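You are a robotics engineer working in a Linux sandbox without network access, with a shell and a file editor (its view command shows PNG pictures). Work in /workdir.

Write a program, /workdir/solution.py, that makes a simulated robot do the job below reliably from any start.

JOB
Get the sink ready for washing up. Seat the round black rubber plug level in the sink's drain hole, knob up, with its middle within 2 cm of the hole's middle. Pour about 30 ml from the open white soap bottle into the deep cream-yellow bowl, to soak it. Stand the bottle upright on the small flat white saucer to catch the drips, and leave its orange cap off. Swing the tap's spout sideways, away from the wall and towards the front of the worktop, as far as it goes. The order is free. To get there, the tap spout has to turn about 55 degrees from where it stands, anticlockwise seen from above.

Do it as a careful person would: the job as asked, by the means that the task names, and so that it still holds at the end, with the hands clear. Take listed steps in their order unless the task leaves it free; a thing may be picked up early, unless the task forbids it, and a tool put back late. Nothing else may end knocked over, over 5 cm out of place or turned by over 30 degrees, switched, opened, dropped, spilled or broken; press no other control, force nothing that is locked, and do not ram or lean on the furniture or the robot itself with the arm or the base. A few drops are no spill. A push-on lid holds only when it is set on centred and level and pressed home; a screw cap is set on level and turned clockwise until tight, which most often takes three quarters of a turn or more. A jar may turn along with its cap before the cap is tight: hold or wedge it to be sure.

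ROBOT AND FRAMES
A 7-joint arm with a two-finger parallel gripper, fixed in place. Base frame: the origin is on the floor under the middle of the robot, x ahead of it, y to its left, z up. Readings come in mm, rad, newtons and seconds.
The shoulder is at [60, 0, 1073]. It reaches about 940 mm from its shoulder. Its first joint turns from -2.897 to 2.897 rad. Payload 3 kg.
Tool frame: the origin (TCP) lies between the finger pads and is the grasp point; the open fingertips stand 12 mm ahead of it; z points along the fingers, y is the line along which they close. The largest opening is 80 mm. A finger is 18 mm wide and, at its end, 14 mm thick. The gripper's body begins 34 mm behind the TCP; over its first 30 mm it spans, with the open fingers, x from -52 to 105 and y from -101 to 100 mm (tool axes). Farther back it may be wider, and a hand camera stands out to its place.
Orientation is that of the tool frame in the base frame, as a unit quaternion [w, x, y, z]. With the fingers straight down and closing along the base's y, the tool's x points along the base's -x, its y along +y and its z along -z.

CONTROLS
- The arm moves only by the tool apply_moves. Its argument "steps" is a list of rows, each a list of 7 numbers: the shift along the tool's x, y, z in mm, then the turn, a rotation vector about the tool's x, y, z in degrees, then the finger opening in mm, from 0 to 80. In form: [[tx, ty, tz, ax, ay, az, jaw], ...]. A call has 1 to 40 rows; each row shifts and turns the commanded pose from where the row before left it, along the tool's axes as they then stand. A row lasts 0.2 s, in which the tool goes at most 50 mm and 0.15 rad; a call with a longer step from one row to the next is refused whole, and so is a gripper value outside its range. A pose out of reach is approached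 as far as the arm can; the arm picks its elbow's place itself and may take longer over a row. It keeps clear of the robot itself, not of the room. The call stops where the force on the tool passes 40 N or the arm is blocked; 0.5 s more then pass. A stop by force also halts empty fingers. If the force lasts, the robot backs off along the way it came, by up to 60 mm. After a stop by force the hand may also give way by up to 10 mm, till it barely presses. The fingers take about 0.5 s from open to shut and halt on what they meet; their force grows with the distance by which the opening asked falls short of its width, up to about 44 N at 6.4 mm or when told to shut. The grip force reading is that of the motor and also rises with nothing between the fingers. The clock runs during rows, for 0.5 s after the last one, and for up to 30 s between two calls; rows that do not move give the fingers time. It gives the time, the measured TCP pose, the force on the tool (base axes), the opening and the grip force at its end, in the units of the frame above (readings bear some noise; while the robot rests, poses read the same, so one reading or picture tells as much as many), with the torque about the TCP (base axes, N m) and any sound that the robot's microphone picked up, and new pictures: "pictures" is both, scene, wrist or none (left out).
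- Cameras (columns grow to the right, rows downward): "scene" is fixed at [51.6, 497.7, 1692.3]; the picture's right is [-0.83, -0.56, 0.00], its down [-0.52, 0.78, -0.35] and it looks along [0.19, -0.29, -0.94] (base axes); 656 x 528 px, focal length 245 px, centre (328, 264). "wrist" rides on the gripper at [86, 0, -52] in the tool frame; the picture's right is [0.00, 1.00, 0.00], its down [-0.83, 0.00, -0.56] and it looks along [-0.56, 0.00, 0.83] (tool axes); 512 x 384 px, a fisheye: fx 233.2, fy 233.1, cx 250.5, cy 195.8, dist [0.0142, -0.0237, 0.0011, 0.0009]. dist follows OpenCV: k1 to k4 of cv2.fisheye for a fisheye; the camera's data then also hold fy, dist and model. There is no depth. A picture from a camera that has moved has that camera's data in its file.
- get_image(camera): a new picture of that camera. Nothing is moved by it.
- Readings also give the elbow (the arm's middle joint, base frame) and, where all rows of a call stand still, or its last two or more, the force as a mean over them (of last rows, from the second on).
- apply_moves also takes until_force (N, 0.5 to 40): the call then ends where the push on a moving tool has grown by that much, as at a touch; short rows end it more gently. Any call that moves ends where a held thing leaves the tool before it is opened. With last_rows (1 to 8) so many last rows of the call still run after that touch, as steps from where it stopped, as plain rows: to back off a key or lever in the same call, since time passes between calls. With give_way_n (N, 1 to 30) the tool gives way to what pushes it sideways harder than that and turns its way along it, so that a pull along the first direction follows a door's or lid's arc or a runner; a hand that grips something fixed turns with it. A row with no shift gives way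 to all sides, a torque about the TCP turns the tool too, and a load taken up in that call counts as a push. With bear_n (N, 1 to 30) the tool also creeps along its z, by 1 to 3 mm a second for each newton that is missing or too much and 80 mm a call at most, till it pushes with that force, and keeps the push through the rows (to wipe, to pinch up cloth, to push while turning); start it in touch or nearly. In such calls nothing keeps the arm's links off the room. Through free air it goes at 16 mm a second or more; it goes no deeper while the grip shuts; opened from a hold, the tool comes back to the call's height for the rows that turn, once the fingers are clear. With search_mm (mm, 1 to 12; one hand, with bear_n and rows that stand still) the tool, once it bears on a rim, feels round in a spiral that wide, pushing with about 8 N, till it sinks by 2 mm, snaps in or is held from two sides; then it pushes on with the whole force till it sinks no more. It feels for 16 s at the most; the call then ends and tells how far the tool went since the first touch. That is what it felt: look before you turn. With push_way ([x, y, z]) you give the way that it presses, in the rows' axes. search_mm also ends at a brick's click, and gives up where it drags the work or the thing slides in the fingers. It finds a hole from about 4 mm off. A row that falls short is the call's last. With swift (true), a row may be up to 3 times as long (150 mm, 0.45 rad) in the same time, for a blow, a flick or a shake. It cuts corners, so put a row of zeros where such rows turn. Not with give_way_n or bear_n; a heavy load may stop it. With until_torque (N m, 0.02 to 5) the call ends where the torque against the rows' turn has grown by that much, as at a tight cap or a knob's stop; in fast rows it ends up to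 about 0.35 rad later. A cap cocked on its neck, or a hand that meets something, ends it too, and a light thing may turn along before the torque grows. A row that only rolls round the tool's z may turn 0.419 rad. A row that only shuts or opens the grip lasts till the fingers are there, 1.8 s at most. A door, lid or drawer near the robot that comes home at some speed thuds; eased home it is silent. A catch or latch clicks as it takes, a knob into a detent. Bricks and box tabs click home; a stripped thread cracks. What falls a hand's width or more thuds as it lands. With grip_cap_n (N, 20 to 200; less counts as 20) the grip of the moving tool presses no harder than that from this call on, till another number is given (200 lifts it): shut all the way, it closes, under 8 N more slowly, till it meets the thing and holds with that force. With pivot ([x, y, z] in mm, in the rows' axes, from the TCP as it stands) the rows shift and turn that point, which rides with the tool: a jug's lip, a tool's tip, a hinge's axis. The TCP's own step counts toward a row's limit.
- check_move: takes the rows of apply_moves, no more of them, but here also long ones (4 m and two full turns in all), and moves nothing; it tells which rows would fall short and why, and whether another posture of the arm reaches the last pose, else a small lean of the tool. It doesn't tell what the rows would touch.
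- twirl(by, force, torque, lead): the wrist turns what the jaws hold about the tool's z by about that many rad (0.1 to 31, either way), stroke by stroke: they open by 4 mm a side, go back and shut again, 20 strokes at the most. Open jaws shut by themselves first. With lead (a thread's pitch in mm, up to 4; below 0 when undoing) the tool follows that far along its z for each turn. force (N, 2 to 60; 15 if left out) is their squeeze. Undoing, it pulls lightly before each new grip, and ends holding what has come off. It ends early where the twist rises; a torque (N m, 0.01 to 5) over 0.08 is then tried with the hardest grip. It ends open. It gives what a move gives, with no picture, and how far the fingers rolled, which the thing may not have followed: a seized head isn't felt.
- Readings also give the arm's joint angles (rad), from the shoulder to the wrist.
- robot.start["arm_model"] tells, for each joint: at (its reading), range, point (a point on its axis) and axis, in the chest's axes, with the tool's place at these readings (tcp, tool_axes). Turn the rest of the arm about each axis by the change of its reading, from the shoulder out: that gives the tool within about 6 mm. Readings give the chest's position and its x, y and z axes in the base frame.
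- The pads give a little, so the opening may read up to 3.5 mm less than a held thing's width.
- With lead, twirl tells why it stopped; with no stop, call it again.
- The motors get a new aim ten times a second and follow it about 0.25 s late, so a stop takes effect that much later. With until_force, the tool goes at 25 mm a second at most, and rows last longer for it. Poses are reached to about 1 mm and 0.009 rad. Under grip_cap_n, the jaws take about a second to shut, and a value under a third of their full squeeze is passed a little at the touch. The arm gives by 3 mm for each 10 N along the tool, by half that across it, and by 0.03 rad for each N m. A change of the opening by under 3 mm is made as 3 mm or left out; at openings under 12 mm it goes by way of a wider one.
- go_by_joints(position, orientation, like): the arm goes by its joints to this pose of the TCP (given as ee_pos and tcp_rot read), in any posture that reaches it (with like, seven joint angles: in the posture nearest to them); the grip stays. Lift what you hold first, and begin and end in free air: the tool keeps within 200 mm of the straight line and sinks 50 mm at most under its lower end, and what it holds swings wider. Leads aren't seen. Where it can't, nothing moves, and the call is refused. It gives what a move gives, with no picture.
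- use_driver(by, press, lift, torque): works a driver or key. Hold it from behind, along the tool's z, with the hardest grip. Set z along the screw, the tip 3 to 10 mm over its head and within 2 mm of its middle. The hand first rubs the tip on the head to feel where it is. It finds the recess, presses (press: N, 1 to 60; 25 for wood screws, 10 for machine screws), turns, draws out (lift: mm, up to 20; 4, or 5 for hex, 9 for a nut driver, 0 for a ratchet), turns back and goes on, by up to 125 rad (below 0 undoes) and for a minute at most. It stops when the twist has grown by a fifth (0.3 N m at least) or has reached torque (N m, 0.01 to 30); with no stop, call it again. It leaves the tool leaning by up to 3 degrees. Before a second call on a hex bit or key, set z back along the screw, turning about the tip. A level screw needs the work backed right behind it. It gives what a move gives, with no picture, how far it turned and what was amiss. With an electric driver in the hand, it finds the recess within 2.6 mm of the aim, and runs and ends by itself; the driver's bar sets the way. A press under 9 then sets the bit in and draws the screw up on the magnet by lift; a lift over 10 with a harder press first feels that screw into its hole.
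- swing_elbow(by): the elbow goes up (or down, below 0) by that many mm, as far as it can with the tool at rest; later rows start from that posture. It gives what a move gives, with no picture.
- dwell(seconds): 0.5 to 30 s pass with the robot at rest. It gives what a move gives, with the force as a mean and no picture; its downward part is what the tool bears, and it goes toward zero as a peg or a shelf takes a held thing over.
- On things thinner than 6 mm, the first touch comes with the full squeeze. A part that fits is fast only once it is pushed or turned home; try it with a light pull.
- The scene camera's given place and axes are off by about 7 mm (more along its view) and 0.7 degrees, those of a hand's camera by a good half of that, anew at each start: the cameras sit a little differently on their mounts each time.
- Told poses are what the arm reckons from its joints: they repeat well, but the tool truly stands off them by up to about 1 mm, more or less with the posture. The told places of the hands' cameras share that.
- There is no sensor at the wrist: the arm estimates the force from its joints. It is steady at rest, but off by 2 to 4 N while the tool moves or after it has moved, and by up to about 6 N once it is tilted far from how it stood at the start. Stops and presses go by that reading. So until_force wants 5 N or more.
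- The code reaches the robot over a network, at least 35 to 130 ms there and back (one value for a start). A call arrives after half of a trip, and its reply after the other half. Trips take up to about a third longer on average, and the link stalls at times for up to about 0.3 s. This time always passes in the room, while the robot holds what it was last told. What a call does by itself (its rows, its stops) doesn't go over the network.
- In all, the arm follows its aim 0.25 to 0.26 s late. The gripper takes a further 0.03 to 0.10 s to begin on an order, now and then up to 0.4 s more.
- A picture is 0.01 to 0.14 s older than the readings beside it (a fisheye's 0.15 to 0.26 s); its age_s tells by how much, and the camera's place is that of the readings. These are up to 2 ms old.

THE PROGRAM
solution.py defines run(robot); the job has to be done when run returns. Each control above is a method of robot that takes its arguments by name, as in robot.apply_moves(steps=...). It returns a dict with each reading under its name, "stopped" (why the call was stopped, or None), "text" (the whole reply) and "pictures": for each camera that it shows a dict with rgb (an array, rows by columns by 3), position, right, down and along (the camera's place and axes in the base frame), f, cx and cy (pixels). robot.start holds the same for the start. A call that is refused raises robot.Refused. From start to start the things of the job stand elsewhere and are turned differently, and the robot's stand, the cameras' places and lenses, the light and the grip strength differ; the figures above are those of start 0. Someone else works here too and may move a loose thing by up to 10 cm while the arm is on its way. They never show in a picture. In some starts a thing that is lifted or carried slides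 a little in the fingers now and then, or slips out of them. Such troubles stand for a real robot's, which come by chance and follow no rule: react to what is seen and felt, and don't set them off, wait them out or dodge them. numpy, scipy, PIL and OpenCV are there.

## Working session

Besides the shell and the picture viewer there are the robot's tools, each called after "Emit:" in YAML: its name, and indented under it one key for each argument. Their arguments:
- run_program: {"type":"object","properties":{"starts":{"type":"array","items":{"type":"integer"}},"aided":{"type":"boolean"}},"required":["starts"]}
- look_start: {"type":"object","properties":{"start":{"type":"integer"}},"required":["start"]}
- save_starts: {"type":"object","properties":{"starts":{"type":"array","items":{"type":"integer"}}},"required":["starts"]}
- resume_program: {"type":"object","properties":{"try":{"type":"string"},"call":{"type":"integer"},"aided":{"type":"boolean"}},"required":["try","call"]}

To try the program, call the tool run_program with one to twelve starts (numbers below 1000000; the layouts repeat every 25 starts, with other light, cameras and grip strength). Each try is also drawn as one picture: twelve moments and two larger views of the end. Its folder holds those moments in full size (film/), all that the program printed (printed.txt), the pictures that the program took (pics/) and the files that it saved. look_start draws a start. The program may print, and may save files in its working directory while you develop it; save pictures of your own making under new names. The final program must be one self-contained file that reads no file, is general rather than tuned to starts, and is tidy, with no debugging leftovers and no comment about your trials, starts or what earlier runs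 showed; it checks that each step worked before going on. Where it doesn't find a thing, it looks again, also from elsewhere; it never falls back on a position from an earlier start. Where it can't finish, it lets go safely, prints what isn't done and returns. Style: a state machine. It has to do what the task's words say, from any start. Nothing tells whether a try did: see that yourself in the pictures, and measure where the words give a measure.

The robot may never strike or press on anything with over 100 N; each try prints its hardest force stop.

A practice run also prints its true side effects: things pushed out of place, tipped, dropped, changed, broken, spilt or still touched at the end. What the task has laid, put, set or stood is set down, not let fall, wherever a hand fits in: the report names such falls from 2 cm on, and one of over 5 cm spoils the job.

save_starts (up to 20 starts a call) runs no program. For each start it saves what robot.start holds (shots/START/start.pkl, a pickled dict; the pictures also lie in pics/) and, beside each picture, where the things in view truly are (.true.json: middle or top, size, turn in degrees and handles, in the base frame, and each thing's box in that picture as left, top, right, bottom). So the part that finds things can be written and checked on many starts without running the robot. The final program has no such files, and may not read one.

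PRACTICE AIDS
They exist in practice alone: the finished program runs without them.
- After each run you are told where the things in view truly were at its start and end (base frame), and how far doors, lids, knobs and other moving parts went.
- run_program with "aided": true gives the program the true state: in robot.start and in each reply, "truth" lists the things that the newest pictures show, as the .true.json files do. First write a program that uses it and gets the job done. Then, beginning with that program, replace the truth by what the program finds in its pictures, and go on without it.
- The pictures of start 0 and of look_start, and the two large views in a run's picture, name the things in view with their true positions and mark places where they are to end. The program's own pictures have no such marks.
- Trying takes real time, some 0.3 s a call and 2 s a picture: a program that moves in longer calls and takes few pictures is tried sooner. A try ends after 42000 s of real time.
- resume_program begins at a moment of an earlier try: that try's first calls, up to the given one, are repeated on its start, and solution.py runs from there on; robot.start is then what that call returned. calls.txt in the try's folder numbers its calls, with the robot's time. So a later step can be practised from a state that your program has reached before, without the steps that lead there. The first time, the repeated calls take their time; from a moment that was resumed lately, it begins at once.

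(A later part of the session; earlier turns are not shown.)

```bash
cd /workdir && ls -la . src exp tools
```

```text
.:
total 56
drwxr-xr-x 10 agent agent 4096 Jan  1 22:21 .
drwxr-xr-x 22 root  root  4096 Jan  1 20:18 ..
drwxr-xr-x  2 agent agent 4096 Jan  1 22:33 exp
-rw-r--r--  1 agent agent    0 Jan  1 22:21 log.txt
drwxr-xr-x  2 agent agent 4096 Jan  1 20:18 pics
drwxr-xr-x 29 agent agent 4096 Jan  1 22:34 runs
drwxr-xr-x 42 agent agent 4096 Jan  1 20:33 shots
-rw-r--r--  1 agent agent 4189 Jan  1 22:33 solution.py
drwxr-xr-x  2 agent agent 4096 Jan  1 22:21 src
drwxr-xr-x  3 agent agent 4096 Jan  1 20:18 start0
drwxr-xr-x  2 agent agent 4096 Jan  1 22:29 tools
drwxr-xr-x  2 agent agent 4096 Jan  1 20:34 view

exp:
total 64
drwxr-xr-x  2 agent agent 4096 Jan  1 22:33 .
drwxr-xr-x 10 agent agent 4096 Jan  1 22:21 ..
-rw-r--r--  1 agent agent 7566 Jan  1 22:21 d1.py
-rw-r--r--  1 agent agent 1145 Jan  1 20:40 e1.py
-rw-r--r--  1 agent agent 1656 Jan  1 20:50 e2.py
-rw-r--r--  1 agent agent 1813 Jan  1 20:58 e3.py
-rw-r--r--  1 agent agent 2494 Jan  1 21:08 e4.py
-rw-r--r--  1 agent agent  935 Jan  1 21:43 e5.py
-rw-r--r--  1 agent agent  893 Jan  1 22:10 e6.py
-rw-r--r--  1 agent agent  621 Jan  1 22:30 e7.py
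-rw-r--r--  1 agent agent 1246 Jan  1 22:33 e8.py
-rw-r--r--  1 agent agent 4620 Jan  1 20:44 kin.py
-rw-r--r--  1 agent agent 2853 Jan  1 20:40 lib0.py
-rw-r--r--  1 agent agent 2943 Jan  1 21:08 lib1.py

src:
total 36
drwxr-xr-x  2 agent agent  4096 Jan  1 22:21 .
drwxr-xr-x 10 agent agent  4096 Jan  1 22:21 ..
-rw-r--r--  1 agent agent  1438 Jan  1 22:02 a_head.py
-rw-r--r--  1 agent agent  3185 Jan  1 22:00 b_geom.py
-rw-r--r--  1 agent agent 15295 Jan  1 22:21 c_plan.py
-rw-r--r--  1 agent agent  3324 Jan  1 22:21 e_arm.py

tools:
total 60
drwxr-xr-x  2 agent agent 4096 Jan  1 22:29 .
drwxr-xr-x 10 agent agent 4096 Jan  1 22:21 ..
-rw-r--r--  1 agent agent 2690 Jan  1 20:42 common.py
-rw-r--r--  1 agent agent  922 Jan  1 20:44 feas.py
-rw-r--r--  1 agent agent  771 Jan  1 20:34 mont.py
-rw-r--r--  1 agent agent  352 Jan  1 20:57 pp.py
-rw-r--r--  1 agent agent  620 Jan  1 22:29 show.py
-rw-r--r--  1 agent agent  641 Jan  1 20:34 summ.py
-rw-r--r--  1 agent agent  882 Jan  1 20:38 summ2.py
-rw-r--r--  1 agent agent 1371 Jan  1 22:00 t_plan.py
-rw-r--r--  1 agent agent 2283 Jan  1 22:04 t_plan2.py
-rw-r--r--  1 agent agent  498 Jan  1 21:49 v1.py
-rw-r--r--  1 agent agent  629 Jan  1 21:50 v2.py
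-rw-r--r--  1 agent agent  368 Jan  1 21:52 v3.py
-rw-r--r--  1 agent agent  770 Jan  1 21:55 v4.py
```

```bash
cd /workdir && cat src/a_head.py src/b_geom.py
```

```text
"""Gets the sink ready for washing up: soap into the bowl, bottle onto the saucer, plug in, spout round.

All places are in the sink's frame, which is found in the pictures: its origin lies on the floor under the
drain, x points to the wall, y away from the drainer and z up. Lengths are in mm and poses are 4 x 4 matrices.
The pose of a loose thing is that of the middle of its foot; a grip is the tool's pose in the thing's frame.
"""
import cv2
import numpy as np
from numpy.linalg import inv, norm
from scipy.optimize import least_squares
from scipy.spatial.transform import Rotation

X, Y, Z = np.eye(3)

# The kitchen.
WORKTOP, PLATE, BASIN_FLOOR = 900.0, 902.0, 749.0
FRONT, WALL = -250.0, 355.0
PLATE_X, PLATE_Y = (-195.0, 235.0), (-590.0, 205.0)
TAP = np.array([175.0, -176.0, 0.0])
SPOUT_HEIGHT, SPOUT_RANGE = 1107.0, (105.0, 190.0)
LEVER = [((175, -176, 930), (130, -215, 988), 22), ((130, -215, 998), (88, -251, 1003), 10),
         ((88, -251, 1003), (60, -274, 975), 10)]
CUPBOARDS = [((-25, -520, 1510), (400, 440, 2000)), ((-150, -1700, 1500), (400, -1000, 2000))]
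KETTLE = ((221.0, -865.0, WORKTOP), 105, 250)

# The loose things, as stacks of (radius, height).
OUTLINES = {'bottle': [(30, 128), (20, 188)], 'bowl': [(70, 59)], 'saucer': [(62, 10)],
            'plug': [(32, 9), (11, 27)], 'cap': [(19, 16)]}
MOUTH_HEIGHT, MOUTH_RADIUS = 188.0, 14.0


class Setback(Exception):
    """A step did not go as planned."""


# ---------------------------------------------------------------------------------------------- geometry

def pose(rotation, position):
    """Poses from rotation matrices and positions."""
    rotation, position = np.asarray(rotation, float), np.asarray(position, float)
    result = np.tile(np.eye(4), np.broadcast_shapes(rotation.shape[:-2], position.shape[:-1]) + (1, 1))
    result[..., :3, :3], result[..., :3, 3] = rotation, position
    return result


def vectors(x, y, z):
    return np.stack(np.broadcast_arrays(x, y, z), -1).astype(float)


def shift(x=0.0, y=0.0, z=0.0):
    return pose(np.eye(3), vectors(x, y, z))


def rotation_by(rotvec):
    rotvec = np.asarray(rotvec, float)
    return Rotation.from_rotvec(rotvec.reshape(-1, 3)).as_matrix().reshape(rotvec.shape + (3,))


def rotvec_of(poses):
    return Rotation.from_matrix(poses[..., :3, :3].reshape(-1, 3, 3)).as_rotvec().reshape(poses.shape[:-2] + (3,))


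def turn(axis, degrees):
    return pose(rotation_by(np.multiply.outer(np.radians(degrees), axis)), np.zeros(3))


def lean(tilt, roll=0.0):
    """The fingers lean from straight down towards x; the camera trails at roll 0 and leads at roll 180."""
    return turn(Y, 180 - np.asarray(tilt)) @ turn(Z, roll)


def upright(place, heading=0.0):
    return pose(np.eye(3), place) @ turn(Z, heading)


def place_of(poses):
    return poses[..., :3, 3]


def heading_of(one):
    return np.degrees(np.arctan2(one[1, 0], one[0, 0]))


def transform(poses, points):
    return points @ poses[..., :3, :3].swapaxes(-1, -2) + poses[..., None, :3, 3]


def combinations(*choices):
    return [grid.ravel() for grid in np.meshgrid(*choices, indexing='ij')]


def stack(keys):
    """Routes [..., key, 4, 4] from a list of their key poses."""
    return np.stack(np.broadcast_arrays(*keys), -3)


def interpolate(keys, step, angle, carried=np.eye(4)):
    """Fills routes with poses so that a frame carried along goes at most step mm and angle degrees at a time."""
    filled = []
    for k in range(1, keys.shape[-3]):
        a, b = keys[..., k - 1, :, :], keys[..., k, :, :]
        way, rotvec = place_of(b) - place_of(a), rotvec_of(inv(a) @ b)
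        swing = norm(np.cross(rotvec, place_of(carried)), axis=-1)
        count = np.maximum((norm(way, axis=-1) + swing) / step, np.degrees(norm(rotvec, axis=-1)) / angle)
        count = max(1, int(np.ceil(count.max())))
        filled += [pose(a[..., :3, :3] @ rotation_by(rotvec * part), place_of(a) + way * part) @ carried
                   for part in np.arange(1, count + 1) / count]
    return stack(filled)


def rod_distance(points, a, b, radius):
    a, way = np.asarray(a, float), np.subtract(b, a)
    along = np.clip((points - a) @ way / (way @ way), 0, 1)
    return norm(points - a - along[..., None] * way, axis=-1) - radius


def outside(excess):
    """Signed distance to a box, from how far a point exceeds it in each direction."""
    return norm(np.maximum(excess, 0), axis=-1) + np.minimum(excess.max(-1), 0)


def drum_distance(points, foot, radius, height):
    off = points - foot
    return outside(np.stack([np.hypot(off[..., 0], off[..., 1]) - radius, off[..., 2] - height], -1))
```

```bash
cd /workdir && cat src/c_plan.py
```

```text
# ---------------------------------------------------------------------------------------------- planning

class Room:
    """What stands where, and how far points are from it."""

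    def __init__(self):
        self.frame = np.eye(4)
        self.things = {}
        self.spout = None
        self.mast = None

    def spout_rods(self, heading):
        way = place_of(turn(Z, heading) @ shift(x=1))
        return [(TAP + 1100 * Z, TAP + 170 * way + 1108 * Z, 13),
                (TAP + 172 * way + 1105 * Z, TAP + 184 * way + 992 * Z, 13)]

    def distance(self, points, without=None, slack=0.0):
        """Distances to the nearest obstacle; slack is added to those from the worktop and the basin."""
        height = points[..., 2]
        inside = 60 - outside(np.abs(points[..., :2] - (5, 0)) - (85, 90))
        basin = np.minimum(outside(np.stack([inside, height - PLATE], -1)), height - BASIN_FLOOR)
        worktop = outside(np.stack([FRONT - points[..., 0], height - PLATE], -1))
        rods = LEVER + [(TAP + 900 * Z, TAP + 975 * Z, 24), (TAP + 975 * Z, TAP + 1095 * Z, 16)]
        if without != 'spout' and self.spout is not None:
            rods = rods + self.spout_rods(self.spout)
        distances = [np.maximum(worktop, basin) + slack, WALL - points[..., 0], drum_distance(points, *KETTLE),
                     norm(points - place_of(inv(self.frame) @ self.mast), axis=-1) - 50]
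        distances += [outside(np.maximum(low - points, points - high)) for low, high in CUPBOARDS]
        distances += [rod_distance(points, *rod) for rod in rods]
        distances += [drum_distance(points, place, *drum) for name, place in self.things.items()
                      for drum in OUTLINES[name] if name != without]
        return np.min(distances, 0)

    def hand_gap(self, tools, name):
        """The room that the hand alone has, apart from the worktop and the thing named."""
        balls = hand_balls(OPENING[name])
        return (self.distance(transform(tools, balls[:, :3]), name, np.inf) - balls[:, 3]).min(-1)


def hand_balls(jaw):
    """Balls (x, y, z, radius) that fill the hand, its camera and its fingers."""
    palm = [(0, y, z, r) for y in np.linspace(-82, 82, 7) for z, r in ((-53, 20), (-76, 24))]
    flange = [(0, 0, -118, 44), (0, -42, -126, 34), (-14, -68, -120, 24), (14, -68, -120, 24), (0, 75, -106, 14)]
    flange += [(0, 0, z, 48) for z in (-150, -185, -220, -255)]
    box = [(-37, y, z, 17) for y in (-12, 12) for z in (-61, -82)]
    camera = [(91, 0, -69, 21), (62, 0, -84, 12), (42, 0, -95, 12)]
    fingers = [(0, side * (jaw / 2 + out), z, r) for side in (-1, 1)
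               for out, z, r in ((7, 2, 9), (8, -12, 10), (14, -28, 13))]
    return np.array(palm + flange + box + camera + fingers, float)


LOAD_BALLS = {'bottle': np.array([(0, 0, z, r) for z, r in ((32, 24), (65, 24), (100, 24), (135, 20), (172, 11))], float),
              'plug': np.array([(20 * np.cos(a), 20 * np.sin(a), 12, 8) for a in np.arange(6) * np.pi / 3])}
FINGER_BALLS = len(hand_balls(0)) - 6
LEAST_GAP = 2.0


class Planner:
    """Rates many moves at once by how well they keep off the room and off the joints' ends."""

    EFFORT = np.array([2, 2, 2, 1.5, 0.8, 0.8, 0.5]) * 0.15

    def __init__(self, start, room):
        self.room = room
        self.random = np.random.default_rng(0)
        model = start['arm_model']
        self.chest = pose(np.transpose(start['chest axes']), start['chest position'])
        self.rest, (self.low, self.high) = np.array(model['at']), np.transpose(model['range'])
        self.points, self.axes = np.array(model['point']), np.array(model['axis'])
        self.axes /= norm(self.axes, axis=1, keepdims=True)
        self.rest_tool = pose(Rotation.from_matrix(np.transpose(model['tool_axes'])).as_matrix(), model['tcp'])
        p, a = self.points, self.axes
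        balls = [(2, p[1] + t * (p[2] - p[1]), 62) for t in (0.4, 0.7, 1)]
        balls += [(3, p[3] + t * a[3], 60) for t in (-55, 0, 55)]
        balls += [(4, p[4] - back * a[4] + aside * a[5], r) for back, aside, r in (
            (330, 0, 60), (280, 0, 60), (225, 0, 60), (180, 50, 45), (130, 82, 35), (90, 88, 35), (50, 92, 35),
            (0, 82, 50), (0, 35, 52), (0, -5, 52))]
        self.ball_links, self.ball_places, self.ball_radii = (np.array(column) for column in zip(*balls))

    def links(self, q):
        link, links = inv(self.room.frame) @ self.chest, []
        for point, axis, angle in zip(self.points, self.axes, (q - self.rest).T):
            rotation = rotation_by(angle[:, None] * axis)
            link = link @ pose(rotation, point - rotation @ point)
            links.append(link)
        return stack(links)

    def tool(self, q):
        return self.links(q)[:, 6] @ self.rest_tool

    def solve(self, goals, q, rounds):
        """The postures next to q that reach the goals, and which of them do."""
        for left in range(rounds, -1, -1):
            links = self.links(q)
            tool = links[:, 6] @ self.rest_tool
            miss = np.hstack([(place_of(goals) - place_of(tool)) / 300,
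                              rotvec_of(goals[..., :3, :3] @ tool[:, :3, :3].swapaxes(1, 2))])
            size = norm(miss, axis=1)
            if not left:
                return q, size < 0.01
            axes = np.einsum('njab,jb->nja', links[..., :3, :3], self.axes)
            points = np.einsum('njab,jb->nja', links[..., :3, :3], self.points) + place_of(links)
            slopes = np.concatenate([np.cross(axes, place_of(tool)[:, None] - points) / 300, axes], 2)
            miss *= np.minimum(1, 0.5 / (size + 1e-9))[:, None]
            change = slopes @ np.linalg.solve(slopes.swapaxes(1, 2) @ slopes + 2e-3 * np.eye(6), miss[..., None])
            q = np.clip(q + change[..., 0], self.low, self.high)

    def postures(self, goals, count):
        """Up to count postures for each goal, with the numbers of their goals."""
        which = np.repeat(np.arange(len(goals)), count)
        middle, span = (self.low + self.high) / 2, (self.high - self.low) / 2
        seeds = middle + span * self.random.uniform(-1, 1, (len(which), 7)) * (0.5, 0.4, 0.4, 0.5, 0.8, 0.7, 0.9)
        q, reached = self.solve(goals[which], seeds, 30)
        return q[reached], which[reached]

    def balls(self, q, jaw):
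        links = self.links(q)
        arm, hand = links[:, self.ball_links], hand_balls(jaw)
        arm = np.einsum('nbij,bj->nbi', arm[..., :3, :3], self.ball_places) + place_of(arm)
        centres = np.hstack([arm, transform(links[:, 6] @ self.rest_tool, hand[:, :3])])
        return centres, np.r_[self.ball_radii, hand[:, 3]]

    def gaps(self, q, jaw, name=None, load=None):
        """The room left to each ball and joint. The thing named is no obstacle, and is carried at the poses load."""
        centres, radii = self.balls(q, jaw)
        if load is not None:
            centres = np.hstack([centres, transform(load, LOAD_BALLS[name][:, :3])])
            radii = np.r_[radii, LOAD_BALLS[name][:, 3]]
        slack = 25.0 * (np.arange(len(radii)) >= len(self.ball_radii) + FINGER_BALLS) if name else 0.0
        return np.hstack([self.room.distance(centres, name, slack) - radii,
                          100 * (np.minimum(q - self.low, self.high - q) - 0.04)])

    def follow(self, q, paths, jaw, name=None, grips=None):
        """The cost of taking the tool along paths, and the postures at their ends."""
        q, effort = q.copy(), np.zeros(len(q))
        least = self.gaps(q, jaw, name, None if grips is None else self.tool(q) @ inv(grips))
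        least = np.maximum(least, 2 * LEAST_GAP)
        for goals in paths.swapaxes(0, 1):
            on = least.min(1) > LEAST_GAP
            if not on.any():
                break
            new, reached = self.solve(goals[on], q[on], 3)
            gaps = self.gaps(new, jaw, name, None if grips is None else goals[on] @ inv(grips[on]))
            least[on] = np.minimum(least[on], gaps * reached[:, None])
            effort[on] += norm((new - q[on]) * self.EFFORT, axis=1)
            q[on] = new
        return risk(least) + effort, q

    def detour(self, q, goal, jaw):
        """Postures that lead from q to goal, by the best of many ways through one posture in between."""
        spread = np.linspace(0, 0.8, 150)[:, None] * self.random.normal(size=(150, 7))
        vias = np.clip((q + goal) / 2 + spread, self.low + 0.2, self.high - 0.2)
        part = np.linspace(0, 1, 12)[1:, None, None]
        ways = np.concatenate([q + part * (vias - q), vias + part * (goal - vias)])
        cost = risk(self.gaps(ways.reshape(-1, 7), jaw).reshape(ways.shape[:2] + (-1,)).min(0) / 2)
        cost += norm((vias - q) * self.EFFORT, axis=1) + norm((goal - vias) * self.EFFORT, axis=1)
        if not np.isfinite(cost.min()):
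            raise Setback('no free way for the arm')
        corners = [q, vias[cost.argmin()], goal] if cost.argmin() else [q, goal]
        stops = []
        for a, b in zip(corners, corners[1:]):
            count = int(np.abs((b - a) * self.EFFORT).max() / 0.2) + 1
            stops += list(np.linspace(a, b, count + 1)[1:])
        return np.array(stops)

    def carry(self, q, grips, name, routes, release):
        """Costs [posture, route] of taking a held thing along routes, and the postures at their first keys."""
        shape = len(q), len(routes)
        q, grips = np.repeat(q, shape[1], 0), np.repeat(grips, shape[1], 0)
        routes = np.tile(routes, (shape[0], 1, 1, 1))
        jaw = HELD_WIDTH[name]
        there = interpolate(lead_in(self.tool(q) @ inv(grips), routes[:, 0]), 45, 18, grips)
        cost, first = self.follow(q, there, jaw, name, grips)
        on = np.isfinite(cost)
        if on.any():
            more, q = self.follow(first[on], interpolate(routes[on], 35, 18, grips[on]), jaw, name, grips[on])
            if release:
                end = routes[on, -1] @ grips[on]
                away = interpolate(stack([end, end @ shift(z=-WITHDRAWAL)]), 50, 18)
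                more += self.follow(q, away, OPENING[name], name)[0]
            cost[on] += more
        return cost.reshape(shape), first.reshape(shape + (7,))

    def pick(self, now, name, grips, tasks):
        """The heading, grip and posture for taking a thing up so that the tasks (routes, release) can follow."""
        heading, which = combinations(np.arange(-180, 180, 7.5), np.arange(len(grips)))
        grips = grips[which]
        grasps = upright(self.room.things[name], heading) @ grips
        free = np.flatnonzero(self.room.hand_gap(grasps, name) > LEAST_GAP)
        q, which = self.postures(grasps[free], 1200 // (len(free) + 30))
        which = free[which]
        if len(q):
            backwards = approach(name, grasps[which])[:, [3, 3, 2, 1, 0]]
            cost, hover = self.follow(q, interpolate(backwards, 30, 18), OPENING[name], name)
            cost += norm((hover - now) * self.EFFORT, axis=1)
            source = cheapest(cost, which, 1, 30)
            q, cost = q[source], cost[source]
        for routes, release in tasks:
            if not len(q):
                break
            more, first = self.carry(q, grips[which[source]], name, routes, release)
            more = (cost[:, None] + more).ravel()
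            best = cheapest(more, np.repeat(source, len(routes)), 2, 16)
            q, cost, source = first.reshape(-1, 7)[best], more[best], source[best // len(routes)]
        if not len(q):
            return None
        return heading[which[source[0]]], grips[which[source[0]]], hover[source[0]], cost[0]


def risk(gaps):
    each = np.exp(-np.maximum(gaps, 0) / 8)
    return np.where(gaps.min(1) > LEAST_GAP, 20 * each.max(1) + 4 * each.sum(1), np.inf)


def cheapest(costs, groups, each, count):
    """The numbers of the lowest finite costs, with only so many from each group."""
    chosen, taken = [], {}
    for index in np.argsort(costs)[:np.isfinite(costs).sum()]:
        taken[groups[index]] = taken.get(groups[index], 0) + 1
        if taken[groups[index]] <= each:
            chosen.append(index)
    return np.array(chosen[:count], int)


# ---------------------------------------------------------------------------------------------- grips and routes

HEADINGS = np.arange(-180.0, 180.0, 15.0)
OPENING = {'bottle': 80.0, 'plug': 44.0}
HELD_WIDTH = {'bottle': 60.0, 'plug': 20.0}
WITHDRAWAL = 110.0
CARRY_HEIGHTS = (978.0, 1030.0)
SAUCER_FLOOR = 11.0


def grips_at(height, tilts, rolls):
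    return shift(z=height) @ lean(*combinations(tilts, rolls))


WORKING_GRIPS = {'bottle': grips_at(103, [70], [180]), 'plug': grips_at(24, [0, 10, 20], [0, 180])}
FREEING_GRIPS = {'bottle': grips_at(177, [10, 25, 40, 55], [0, 180]), 'plug': grips_at(25, [25, 35, 45, 55], [0, 180])}


def approach(name, grasps):
    """Key poses of the tool from a hover to the grasp."""
    far = grasps @ shift(z=-125)
    return stack([shift(z=90 if name == 'bottle' else 30) @ far, far, grasps @ shift(z=-55), grasps])


def lead_in(start, goal):
    """Key poses of a held thing that rises to the goal's height before it goes across."""
    rise = np.maximum(place_of(goal)[..., 2] - place_of(start)[..., 2], 0)
    return stack([start, shift(z=rise) @ start, goal])


def put_routes(place, heights):
    heading, height = combinations(HEADINGS, heights)
    return stack([upright(vectors(place[0], place[1], height), heading), upright(place + 12 * Z, heading)])


def drain_routes():
    heading, x, height = combinations(HEADINGS, [-110, -65], [925, 975])
    return stack([upright(vectors(x, -240, height), heading), upright(vectors(x, -20, 925), heading),
                  upright(vectors(x / 2, 0, 850), heading), upright((0, 0, BASIN_FLOOR + 50), heading),
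                  upright((0, 0, BASIN_FLOOR + 12), heading)])


def free_routes(room, name):
    """Routes to near spots on the drainer where the working grip has room."""
    spots = vectors(*combinations(np.arange(-130, 61, 24), np.arange(-540, -225, 24), [PLATE]))
    beside = room.distance(spots + 8 * Z, name, np.inf) - OUTLINES[name][0][0]
    grasps = upright(spots[:, None, None], HEADINGS[::2, None]) @ WORKING_GRIPS[name]
    worth = np.minimum(room.hand_gap(grasps, name).max((1, 2)), 35) + np.minimum(beside, 30)
    worth -= 0.1 * norm(spots - room.things[name], axis=1)
    cells = [tuple(cell) for cell in spots // 72]
    best = cheapest(np.where(beside > 12, -worth, np.inf), cells, 1, 4)
    return np.concatenate([put_routes(spots[k], (PLATE + 13,) + CARRY_HEIGHTS) for k in best])


def pouring_pose(bowl, heading, side, tilt, foot=CARRY_HEIGHTS[0]):
    """The bottle's pose with its lip over the bowl, tilted towards a side of the hand's heading."""
    slope = np.radians(tilt)
    height = np.maximum(foot + MOUTH_HEIGHT * np.cos(slope) + 16 * np.sin(slope), bowl[2] + 105)
    lip = upright(vectors(bowl[0], bowl[1], height), heading + side) @ shift(x=12)
    return lip @ turn(Y, tilt) @ shift(-MOUTH_RADIUS, 0, -MOUTH_HEIGHT) @ turn(Z, -side)


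POUR_HEADINGS, POUR_SIDES, POUR_FEET = combinations(HEADINGS, [-45.0, 45.0], CARRY_HEIGHTS)


def pour_routes(bowl):
    return stack([pouring_pose(bowl, POUR_HEADINGS, POUR_SIDES, 0, POUR_FEET)]
                 + [pouring_pose(bowl, POUR_HEADINGS, POUR_SIDES, tilt) for tilt in range(0, 97, 16)])
```

```bash
cd /workdir && cat src/e_arm.py exp/d1.py
```

```text
# ---------------------------------------------------------------------------------------------- the arm

class Arm:
    """Drives the robot in the sink's frame and keeps its last reading."""

    def __init__(self, robot, room):
        self.robot, self.room, self.reading = robot, room, robot.start
        self.planner = Planner(robot.start, room)
        self.jaw = 80.0

    @property
    def tool(self):
        return inv(self.room.frame) @ tool_in(self.reading)

    @property
    def joints(self):
        return np.array(self.reading['joint angles'])

    @property
    def width(self):
        return self.reading['grip_width']

    def run(self, path, **options):
        """Takes the tool through the poses of a path, one a row, and tells why it stopped, if it did."""
        steps = inv(np.concatenate([[self.tool], path[:-1]])) @ path
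        rows = np.column_stack([place_of(steps), np.degrees(rotvec_of(steps)), np.full(len(path), self.jaw)])
        for first in range(0, len(rows), 40):
            self.reading = self.robot.apply_moves(steps=rows[first:first + 40].tolist(), **options)
            if self.reading['stopped']:
                return self.reading['stopped']
        return None

    def go(self, keys, step=40, angle=7, grip=np.eye(4), **options):
        """Takes the tool, or with a grip the thing that it holds, through key poses."""
        path = interpolate(stack([self.tool @ inv(grip), *keys]), step, angle, grip)
        stopped = self.run(path, **options)
        miss = inv(path[-1]) @ self.tool
        if stopped or norm(place_of(miss)) > 8 or norm(rotvec_of(miss)) > 0.06:
            raise Setback(stopped or 'the arm fell short')

    def feel(self, keys, force, step=2):
        """Creeps through key poses until the push has grown by force, and tells whether it has."""
        return bool(self.run(interpolate(stack([self.tool, *keys]), step, 7), until_force=force))

    def wait(self, rows=1, **options):
        self.reading = self.robot.apply_moves(steps=[[0, 0, 0, 0, 0, 0, self.jaw]] * rows, **options)

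    def grip(self, jaw):
        if jaw != self.jaw:
            self.jaw = float(jaw)
            self.wait(2)

    def travel(self, posture):
        """Takes the empty hand to a posture."""
        stops = self.planner.detour(self.joints, posture, self.jaw)
        for q, goal in zip(stops, self.room.frame @ self.planner.tool(stops)):
            x, y, z, w = Rotation.from_matrix(goal[:3, :3]).as_quat().tolist()
            self.reading = self.robot.go_by_joints(position=place_of(goal).tolist(), orientation=[w, x, y, z],
                                                   like=q.tolist())
            if self.reading['stopped']:
                raise Setback(self.reading['stopped'])

    def reach(self, goals):
        """Takes the empty hand to the handiest of some poses."""
        q, _ = self.planner.postures(goals, 150 // len(goals))
        cost = risk(self.planner.gaps(q, self.jaw) / 2) + norm((q - self.joints) * Planner.EFFORT, axis=1)
        if not np.isfinite(cost).any():
            raise Setback('a view is out of reach')
        self.travel(q[cost.argmin()])


def tool_in(reading):
    """The tool's pose in the base frame."""
    return pose(Rotation.from_quat(np.roll(reading['tcp_rot'], -1)).as_matrix(), reading['ee_pos'])


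import pickle, traceback
NAMES={'bottle':'dish soap bottle','bowl':'yellow cereal bowl','saucer':'saucer','plug':'sink plug','cap':'lid'}
np.set_printoptions(precision=1,suppress=True,linewidth=220)
LOG=open('log.txt','w',buffering=1)
def log(*a): print(*a,file=LOG)
class Spy:
    def __init__(s,robot):
        s.robot=robot; s.start=robot.start; s.Refused=robot.Refused; s.T={}; s.pics=[]; s.tag='start'; s.extra={}; s.frame=None; s.n=0; s.calls=0; s.note(robot.start,'start')
    def note(s,r,what):
        for x in r.get('truth') or []: s.T[x['name']]=x
        if s.frame is None:
            k=s.T['kitchen sink bowl']; s.frame=upright([*k['top'][:2],0],k['yaw']+180)
        if 'ee_pos' in r: s.last=r
        r0=s.last; t=inv(s.frame)@tool_in(r0)
        log(s.calls,s.tag,what,'t',r0['time'],'p',place_of(t),'z',t[:3,2]*100,'F',s.frame[:3,:3].T@r0['force'],'w',r0['grip_width'],r0['gripper_force'],'q',np.degrees(r0['joint angles']).round(),'STOP '+r['stopped'] if r.get('stopped') else '')
        for c,p in (r.get('pictures') or {}).items():
            d={k:v for k,v in p.items() if k!='rgb'}; d.update(cam=c,n=s.n,tag=s.tag,tool=tool_in(r0),q=r0['joint angles'],width=r0['grip_width'],time=r0['time'],T=dict(s.T),seen=[x['name'] for x in r.get('truth') or []],**s.extra); s.pics.append(d)
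        if r.get('pictures'): s.n+=1
    def __getattr__(s,name):
        def call(**kw):
            r=getattr(s.robot,name)(**kw); s.calls+=1; s.note(r,name[:5]+str(len(kw.get('steps',[])))); return r
        return call
    def place(s,name):
        x=s.T[NAMES[name]]; return transform(inv(s.frame),np.array([[*x['centre'][:2],x['foot_top_z'][0]]]))[0]
SURVEY=[shift(-170,-150,1230)@lean([0,0,8],[0,0,0]), shift(-170,-650,1200)@lean([0,0,8],[0,0,0]),
        stack([upright((-30,-400,1230),90)@lean(25,180),upright((-30,-330,1230),-90)@lean(25,180),upright((-50,-400,1230),60)@lean(25,180)])]
def run(robot):
    spy=Spy(robot)
    try: job(spy)
    except Exception: log(traceback.format_exc()); print(traceback.format_exc()[-400:])
    pickle.dump(dict(pics=spy.pics,frame=spy.frame,start={k:v for k,v in robot.start.items() if k!='pictures'}),open('meta.pkl','wb'))
def job(spy):
    room=Room(); room.frame=spy.frame; room.spout=135.; room.mast=pose(np.eye(3),spy.start['pictures']['scene']['position'])
    arm=Arm(spy,room); P=arm.planner; th=room.things; th['cap']=np.array([142,-502,902.])
    def update():
        for n in NAMES:
            if NAMES[n] in spy.T and n!=spy.extra.get('held'): th[n]=spy.place(n)
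    def look(tag,c='wrist'):
        spy.tag=tag; arm.wait(1,pictures=c); update()
    update()
    for k,v in enumerate(SURVEY): arm.reach(v); look('survey%d'%k,'both' if k==1 else 'wrist')
    def take(name,grips,tasks,plan=None):
        for attempt in range(4):
            plan=plan or P.pick(arm.joints,name,grips,tasks())
            h,G,q,c=plan; plan=None; log('PLAN',name,h,c,G[:3,2]); was=th[name].copy()
            arm.grip(OPENING[name]); arm.travel(q)
            for k in range(4):
                keys=approach(name,upright(th[name],h)@G)
                if k: arm.go([keys[k]],step=30 if k<3 else 15)
                look('%s near%d'%(name,k))
                if norm(th[name]-was)>12:
                    log('MOVED',name,was,th[name]); print('moved',name,k); arm.go(list(approach(name,upright(was,h)@G)[:k][::-1]) or [arm.tool]); break
            else: break
        arm.grip(0); spy.extra=dict(held=name,grip=G); look(name+' closed')
        arm.go([shift(z=14)@arm.tool],step=7); look(name+' lifted')
        return G
    def choose(name,G,routes,rel):
        cost,_=P.carry(arm.joints[None],G[None],name,routes,rel); k=cost[0].argmin(); log('ROUTE',k,cost[0,k],heading_of(routes[k,0]))
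        if not np.isfinite(cost[0,k]): raise Setback('no route')
        return k
    def put(name,G,routes,look_at=()):
        r=routes[choose(name,G,routes,True)]
        lead=list(lead_in(arm.tool@inv(G),r[0])[1:])
        if look_at:
            way=place_of(lead[0])-place_of(r[0]); d=norm(way)
            arm.go([lead[0],shift(*(way*min(1,190/d)))@r[0]],30,6,G); look(name+' vantage','both'); lead=lead[1:]
        arm.go(lead,30,6,G); look(name+' above','both' if look_at else 'wrist')
        for k in range(1,len(r)): arm.go([r[k]],25,6,G); look(name+' key%d'%k)
        t=arm.feel([shift(z=-26)@arm.tool],7); look(name+' down'); log('TOUCH',t,place_of(arm.tool@inv(G)),spy.T[NAMES[name]]); print(name,'touch',place_of(arm.tool@inv(G)))
        if name=='plug' and place_of(r[-1])[2]<850:
            t=arm.feel([shift(z=-16)@arm.tool],24); look(name+' pressed'); log('PRESS',t,place_of(arm.tool@inv(G)),spy.T[NAMES[name]]); print('press',place_of(arm.tool@inv(G)))
        arm.grip(OPENING[name]); spy.extra={}
        arm.go([arm.tool@shift(z=-55)],20); look(name+' left1'); arm.go([arm.tool@shift(z=-55)],30); look(name+' left2'); log('END',name,th[name],spy.T[NAMES[name]]); print(name,'end',th[name],spy.T[NAMES[name]]['tilt'])
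        return r
    for name in ('bottle','plug'):
        tasks=(lambda:[(pour_routes(th['bowl']),False),(put_routes(th['saucer']+SAUCER_FLOOR*Z,CARRY_HEIGHTS[:1]),True)]) if name=='bottle' else (lambda:[(drain_routes(),True)])
        plan=P.pick(arm.joints,name,WORKING_GRIPS[name],tasks())
        if plan is None or plan[3]>20:
            ft=lambda:[(free_routes(room,name),True)]
            free=P.pick(arm.joints,name,FREEING_GRIPS[name],ft())
            if free and (plan is None or free[3]+8<plan[3]):
                print('free',name); G=take(name,FREEING_GRIPS[name],ft,free); put(name,G,free_routes(room,name)); plan=None
        G=take(name,WORKING_GRIPS[name],tasks,plan)
        if name=='bottle':
            routes=pour_routes(th['bowl']); k=choose(name,G,routes,False); h,side=POUR_HEADINGS[k],POUR_SIDES[k]; spy.extra.update(side=side,heading=h)
            arm.go(list(lead_in(arm.tool@inv(G),routes[k,0])[1:]),30,6,G); look('pour 0'); last=0
            for t in (30,45,58,68,45,0):
                arm.go([pouring_pose(th['bowl'],h,side,a) for a in np.linspace(last,t,5)[1:]],25,5,G); last=t; look('pour %d'%t); log('TILT',t,spy.T[NAMES[name]])
            put(name,G,put_routes(th['saucer']+SAUCER_FLOOR*Z,CARRY_HEIGHTS[:1]),['saucer']); print('saucer',th['saucer'])
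            arm.go([shift(z=90)@arm.tool]); look('bottle left3')
        else:
            r=put(name,G,drain_routes()); arm.go(list(r[::-1][2:4]@G)[1:]+[shift(z=60)@r[1]@G]); look('plug left3')
    grips=shift(x=150,z=SPOUT_HEIGHT-3)@turn(Z,180)@lean(*combinations([0,15,30],[0,180]))
    arc=upright(TAP,np.linspace(135,192,7))
    keys=np.concatenate([[shift(z=80)@arc[0]],arc,[shift(z=80)@arc[-1]]])[None]@grips[:,None]
    q,w=P.postures(keys[:,0],30); cost,_=P.follow(q,interpolate(keys[w],30,15),70,'spout'); cost+=norm((q-arm.joints)*P.EFFORT,axis=1); k=cost.argmin(); G=grips[w[k]]; log('SPOUT',w[k],cost[k])
    arm.grip(70); arm.travel(q[k]); look('spout over'); arm.go([arc[0]@G],20); arm.grip(0); look('spout held'); wd=arm.width; arm.grip(wd+7)
    arm.go(list(upright(TAP,np.linspace(135,184,15)[1:])@G),12); look('spout 184'); log(spy.T['tap spout'])
    for f in (12,22):
        now=heading_of(arm.tool@inv(G)); t=arm.feel(list(upright(TAP,np.linspace(now,200,6)[1:])@G),f); look('spout push'); p=place_of(arm.tool)-TAP
        print('spout',wd,f,t,round(np.degrees(np.arctan2(p[1],p[0]))%360,1),spy.T['tap spout']['now'])
    arm.grip(70); arm.go([shift(z=80)@arm.tool],25); look('spout left')
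    for k,v in enumerate(SURVEY[:2]): arm.reach(v); look('final%d'%k)
```

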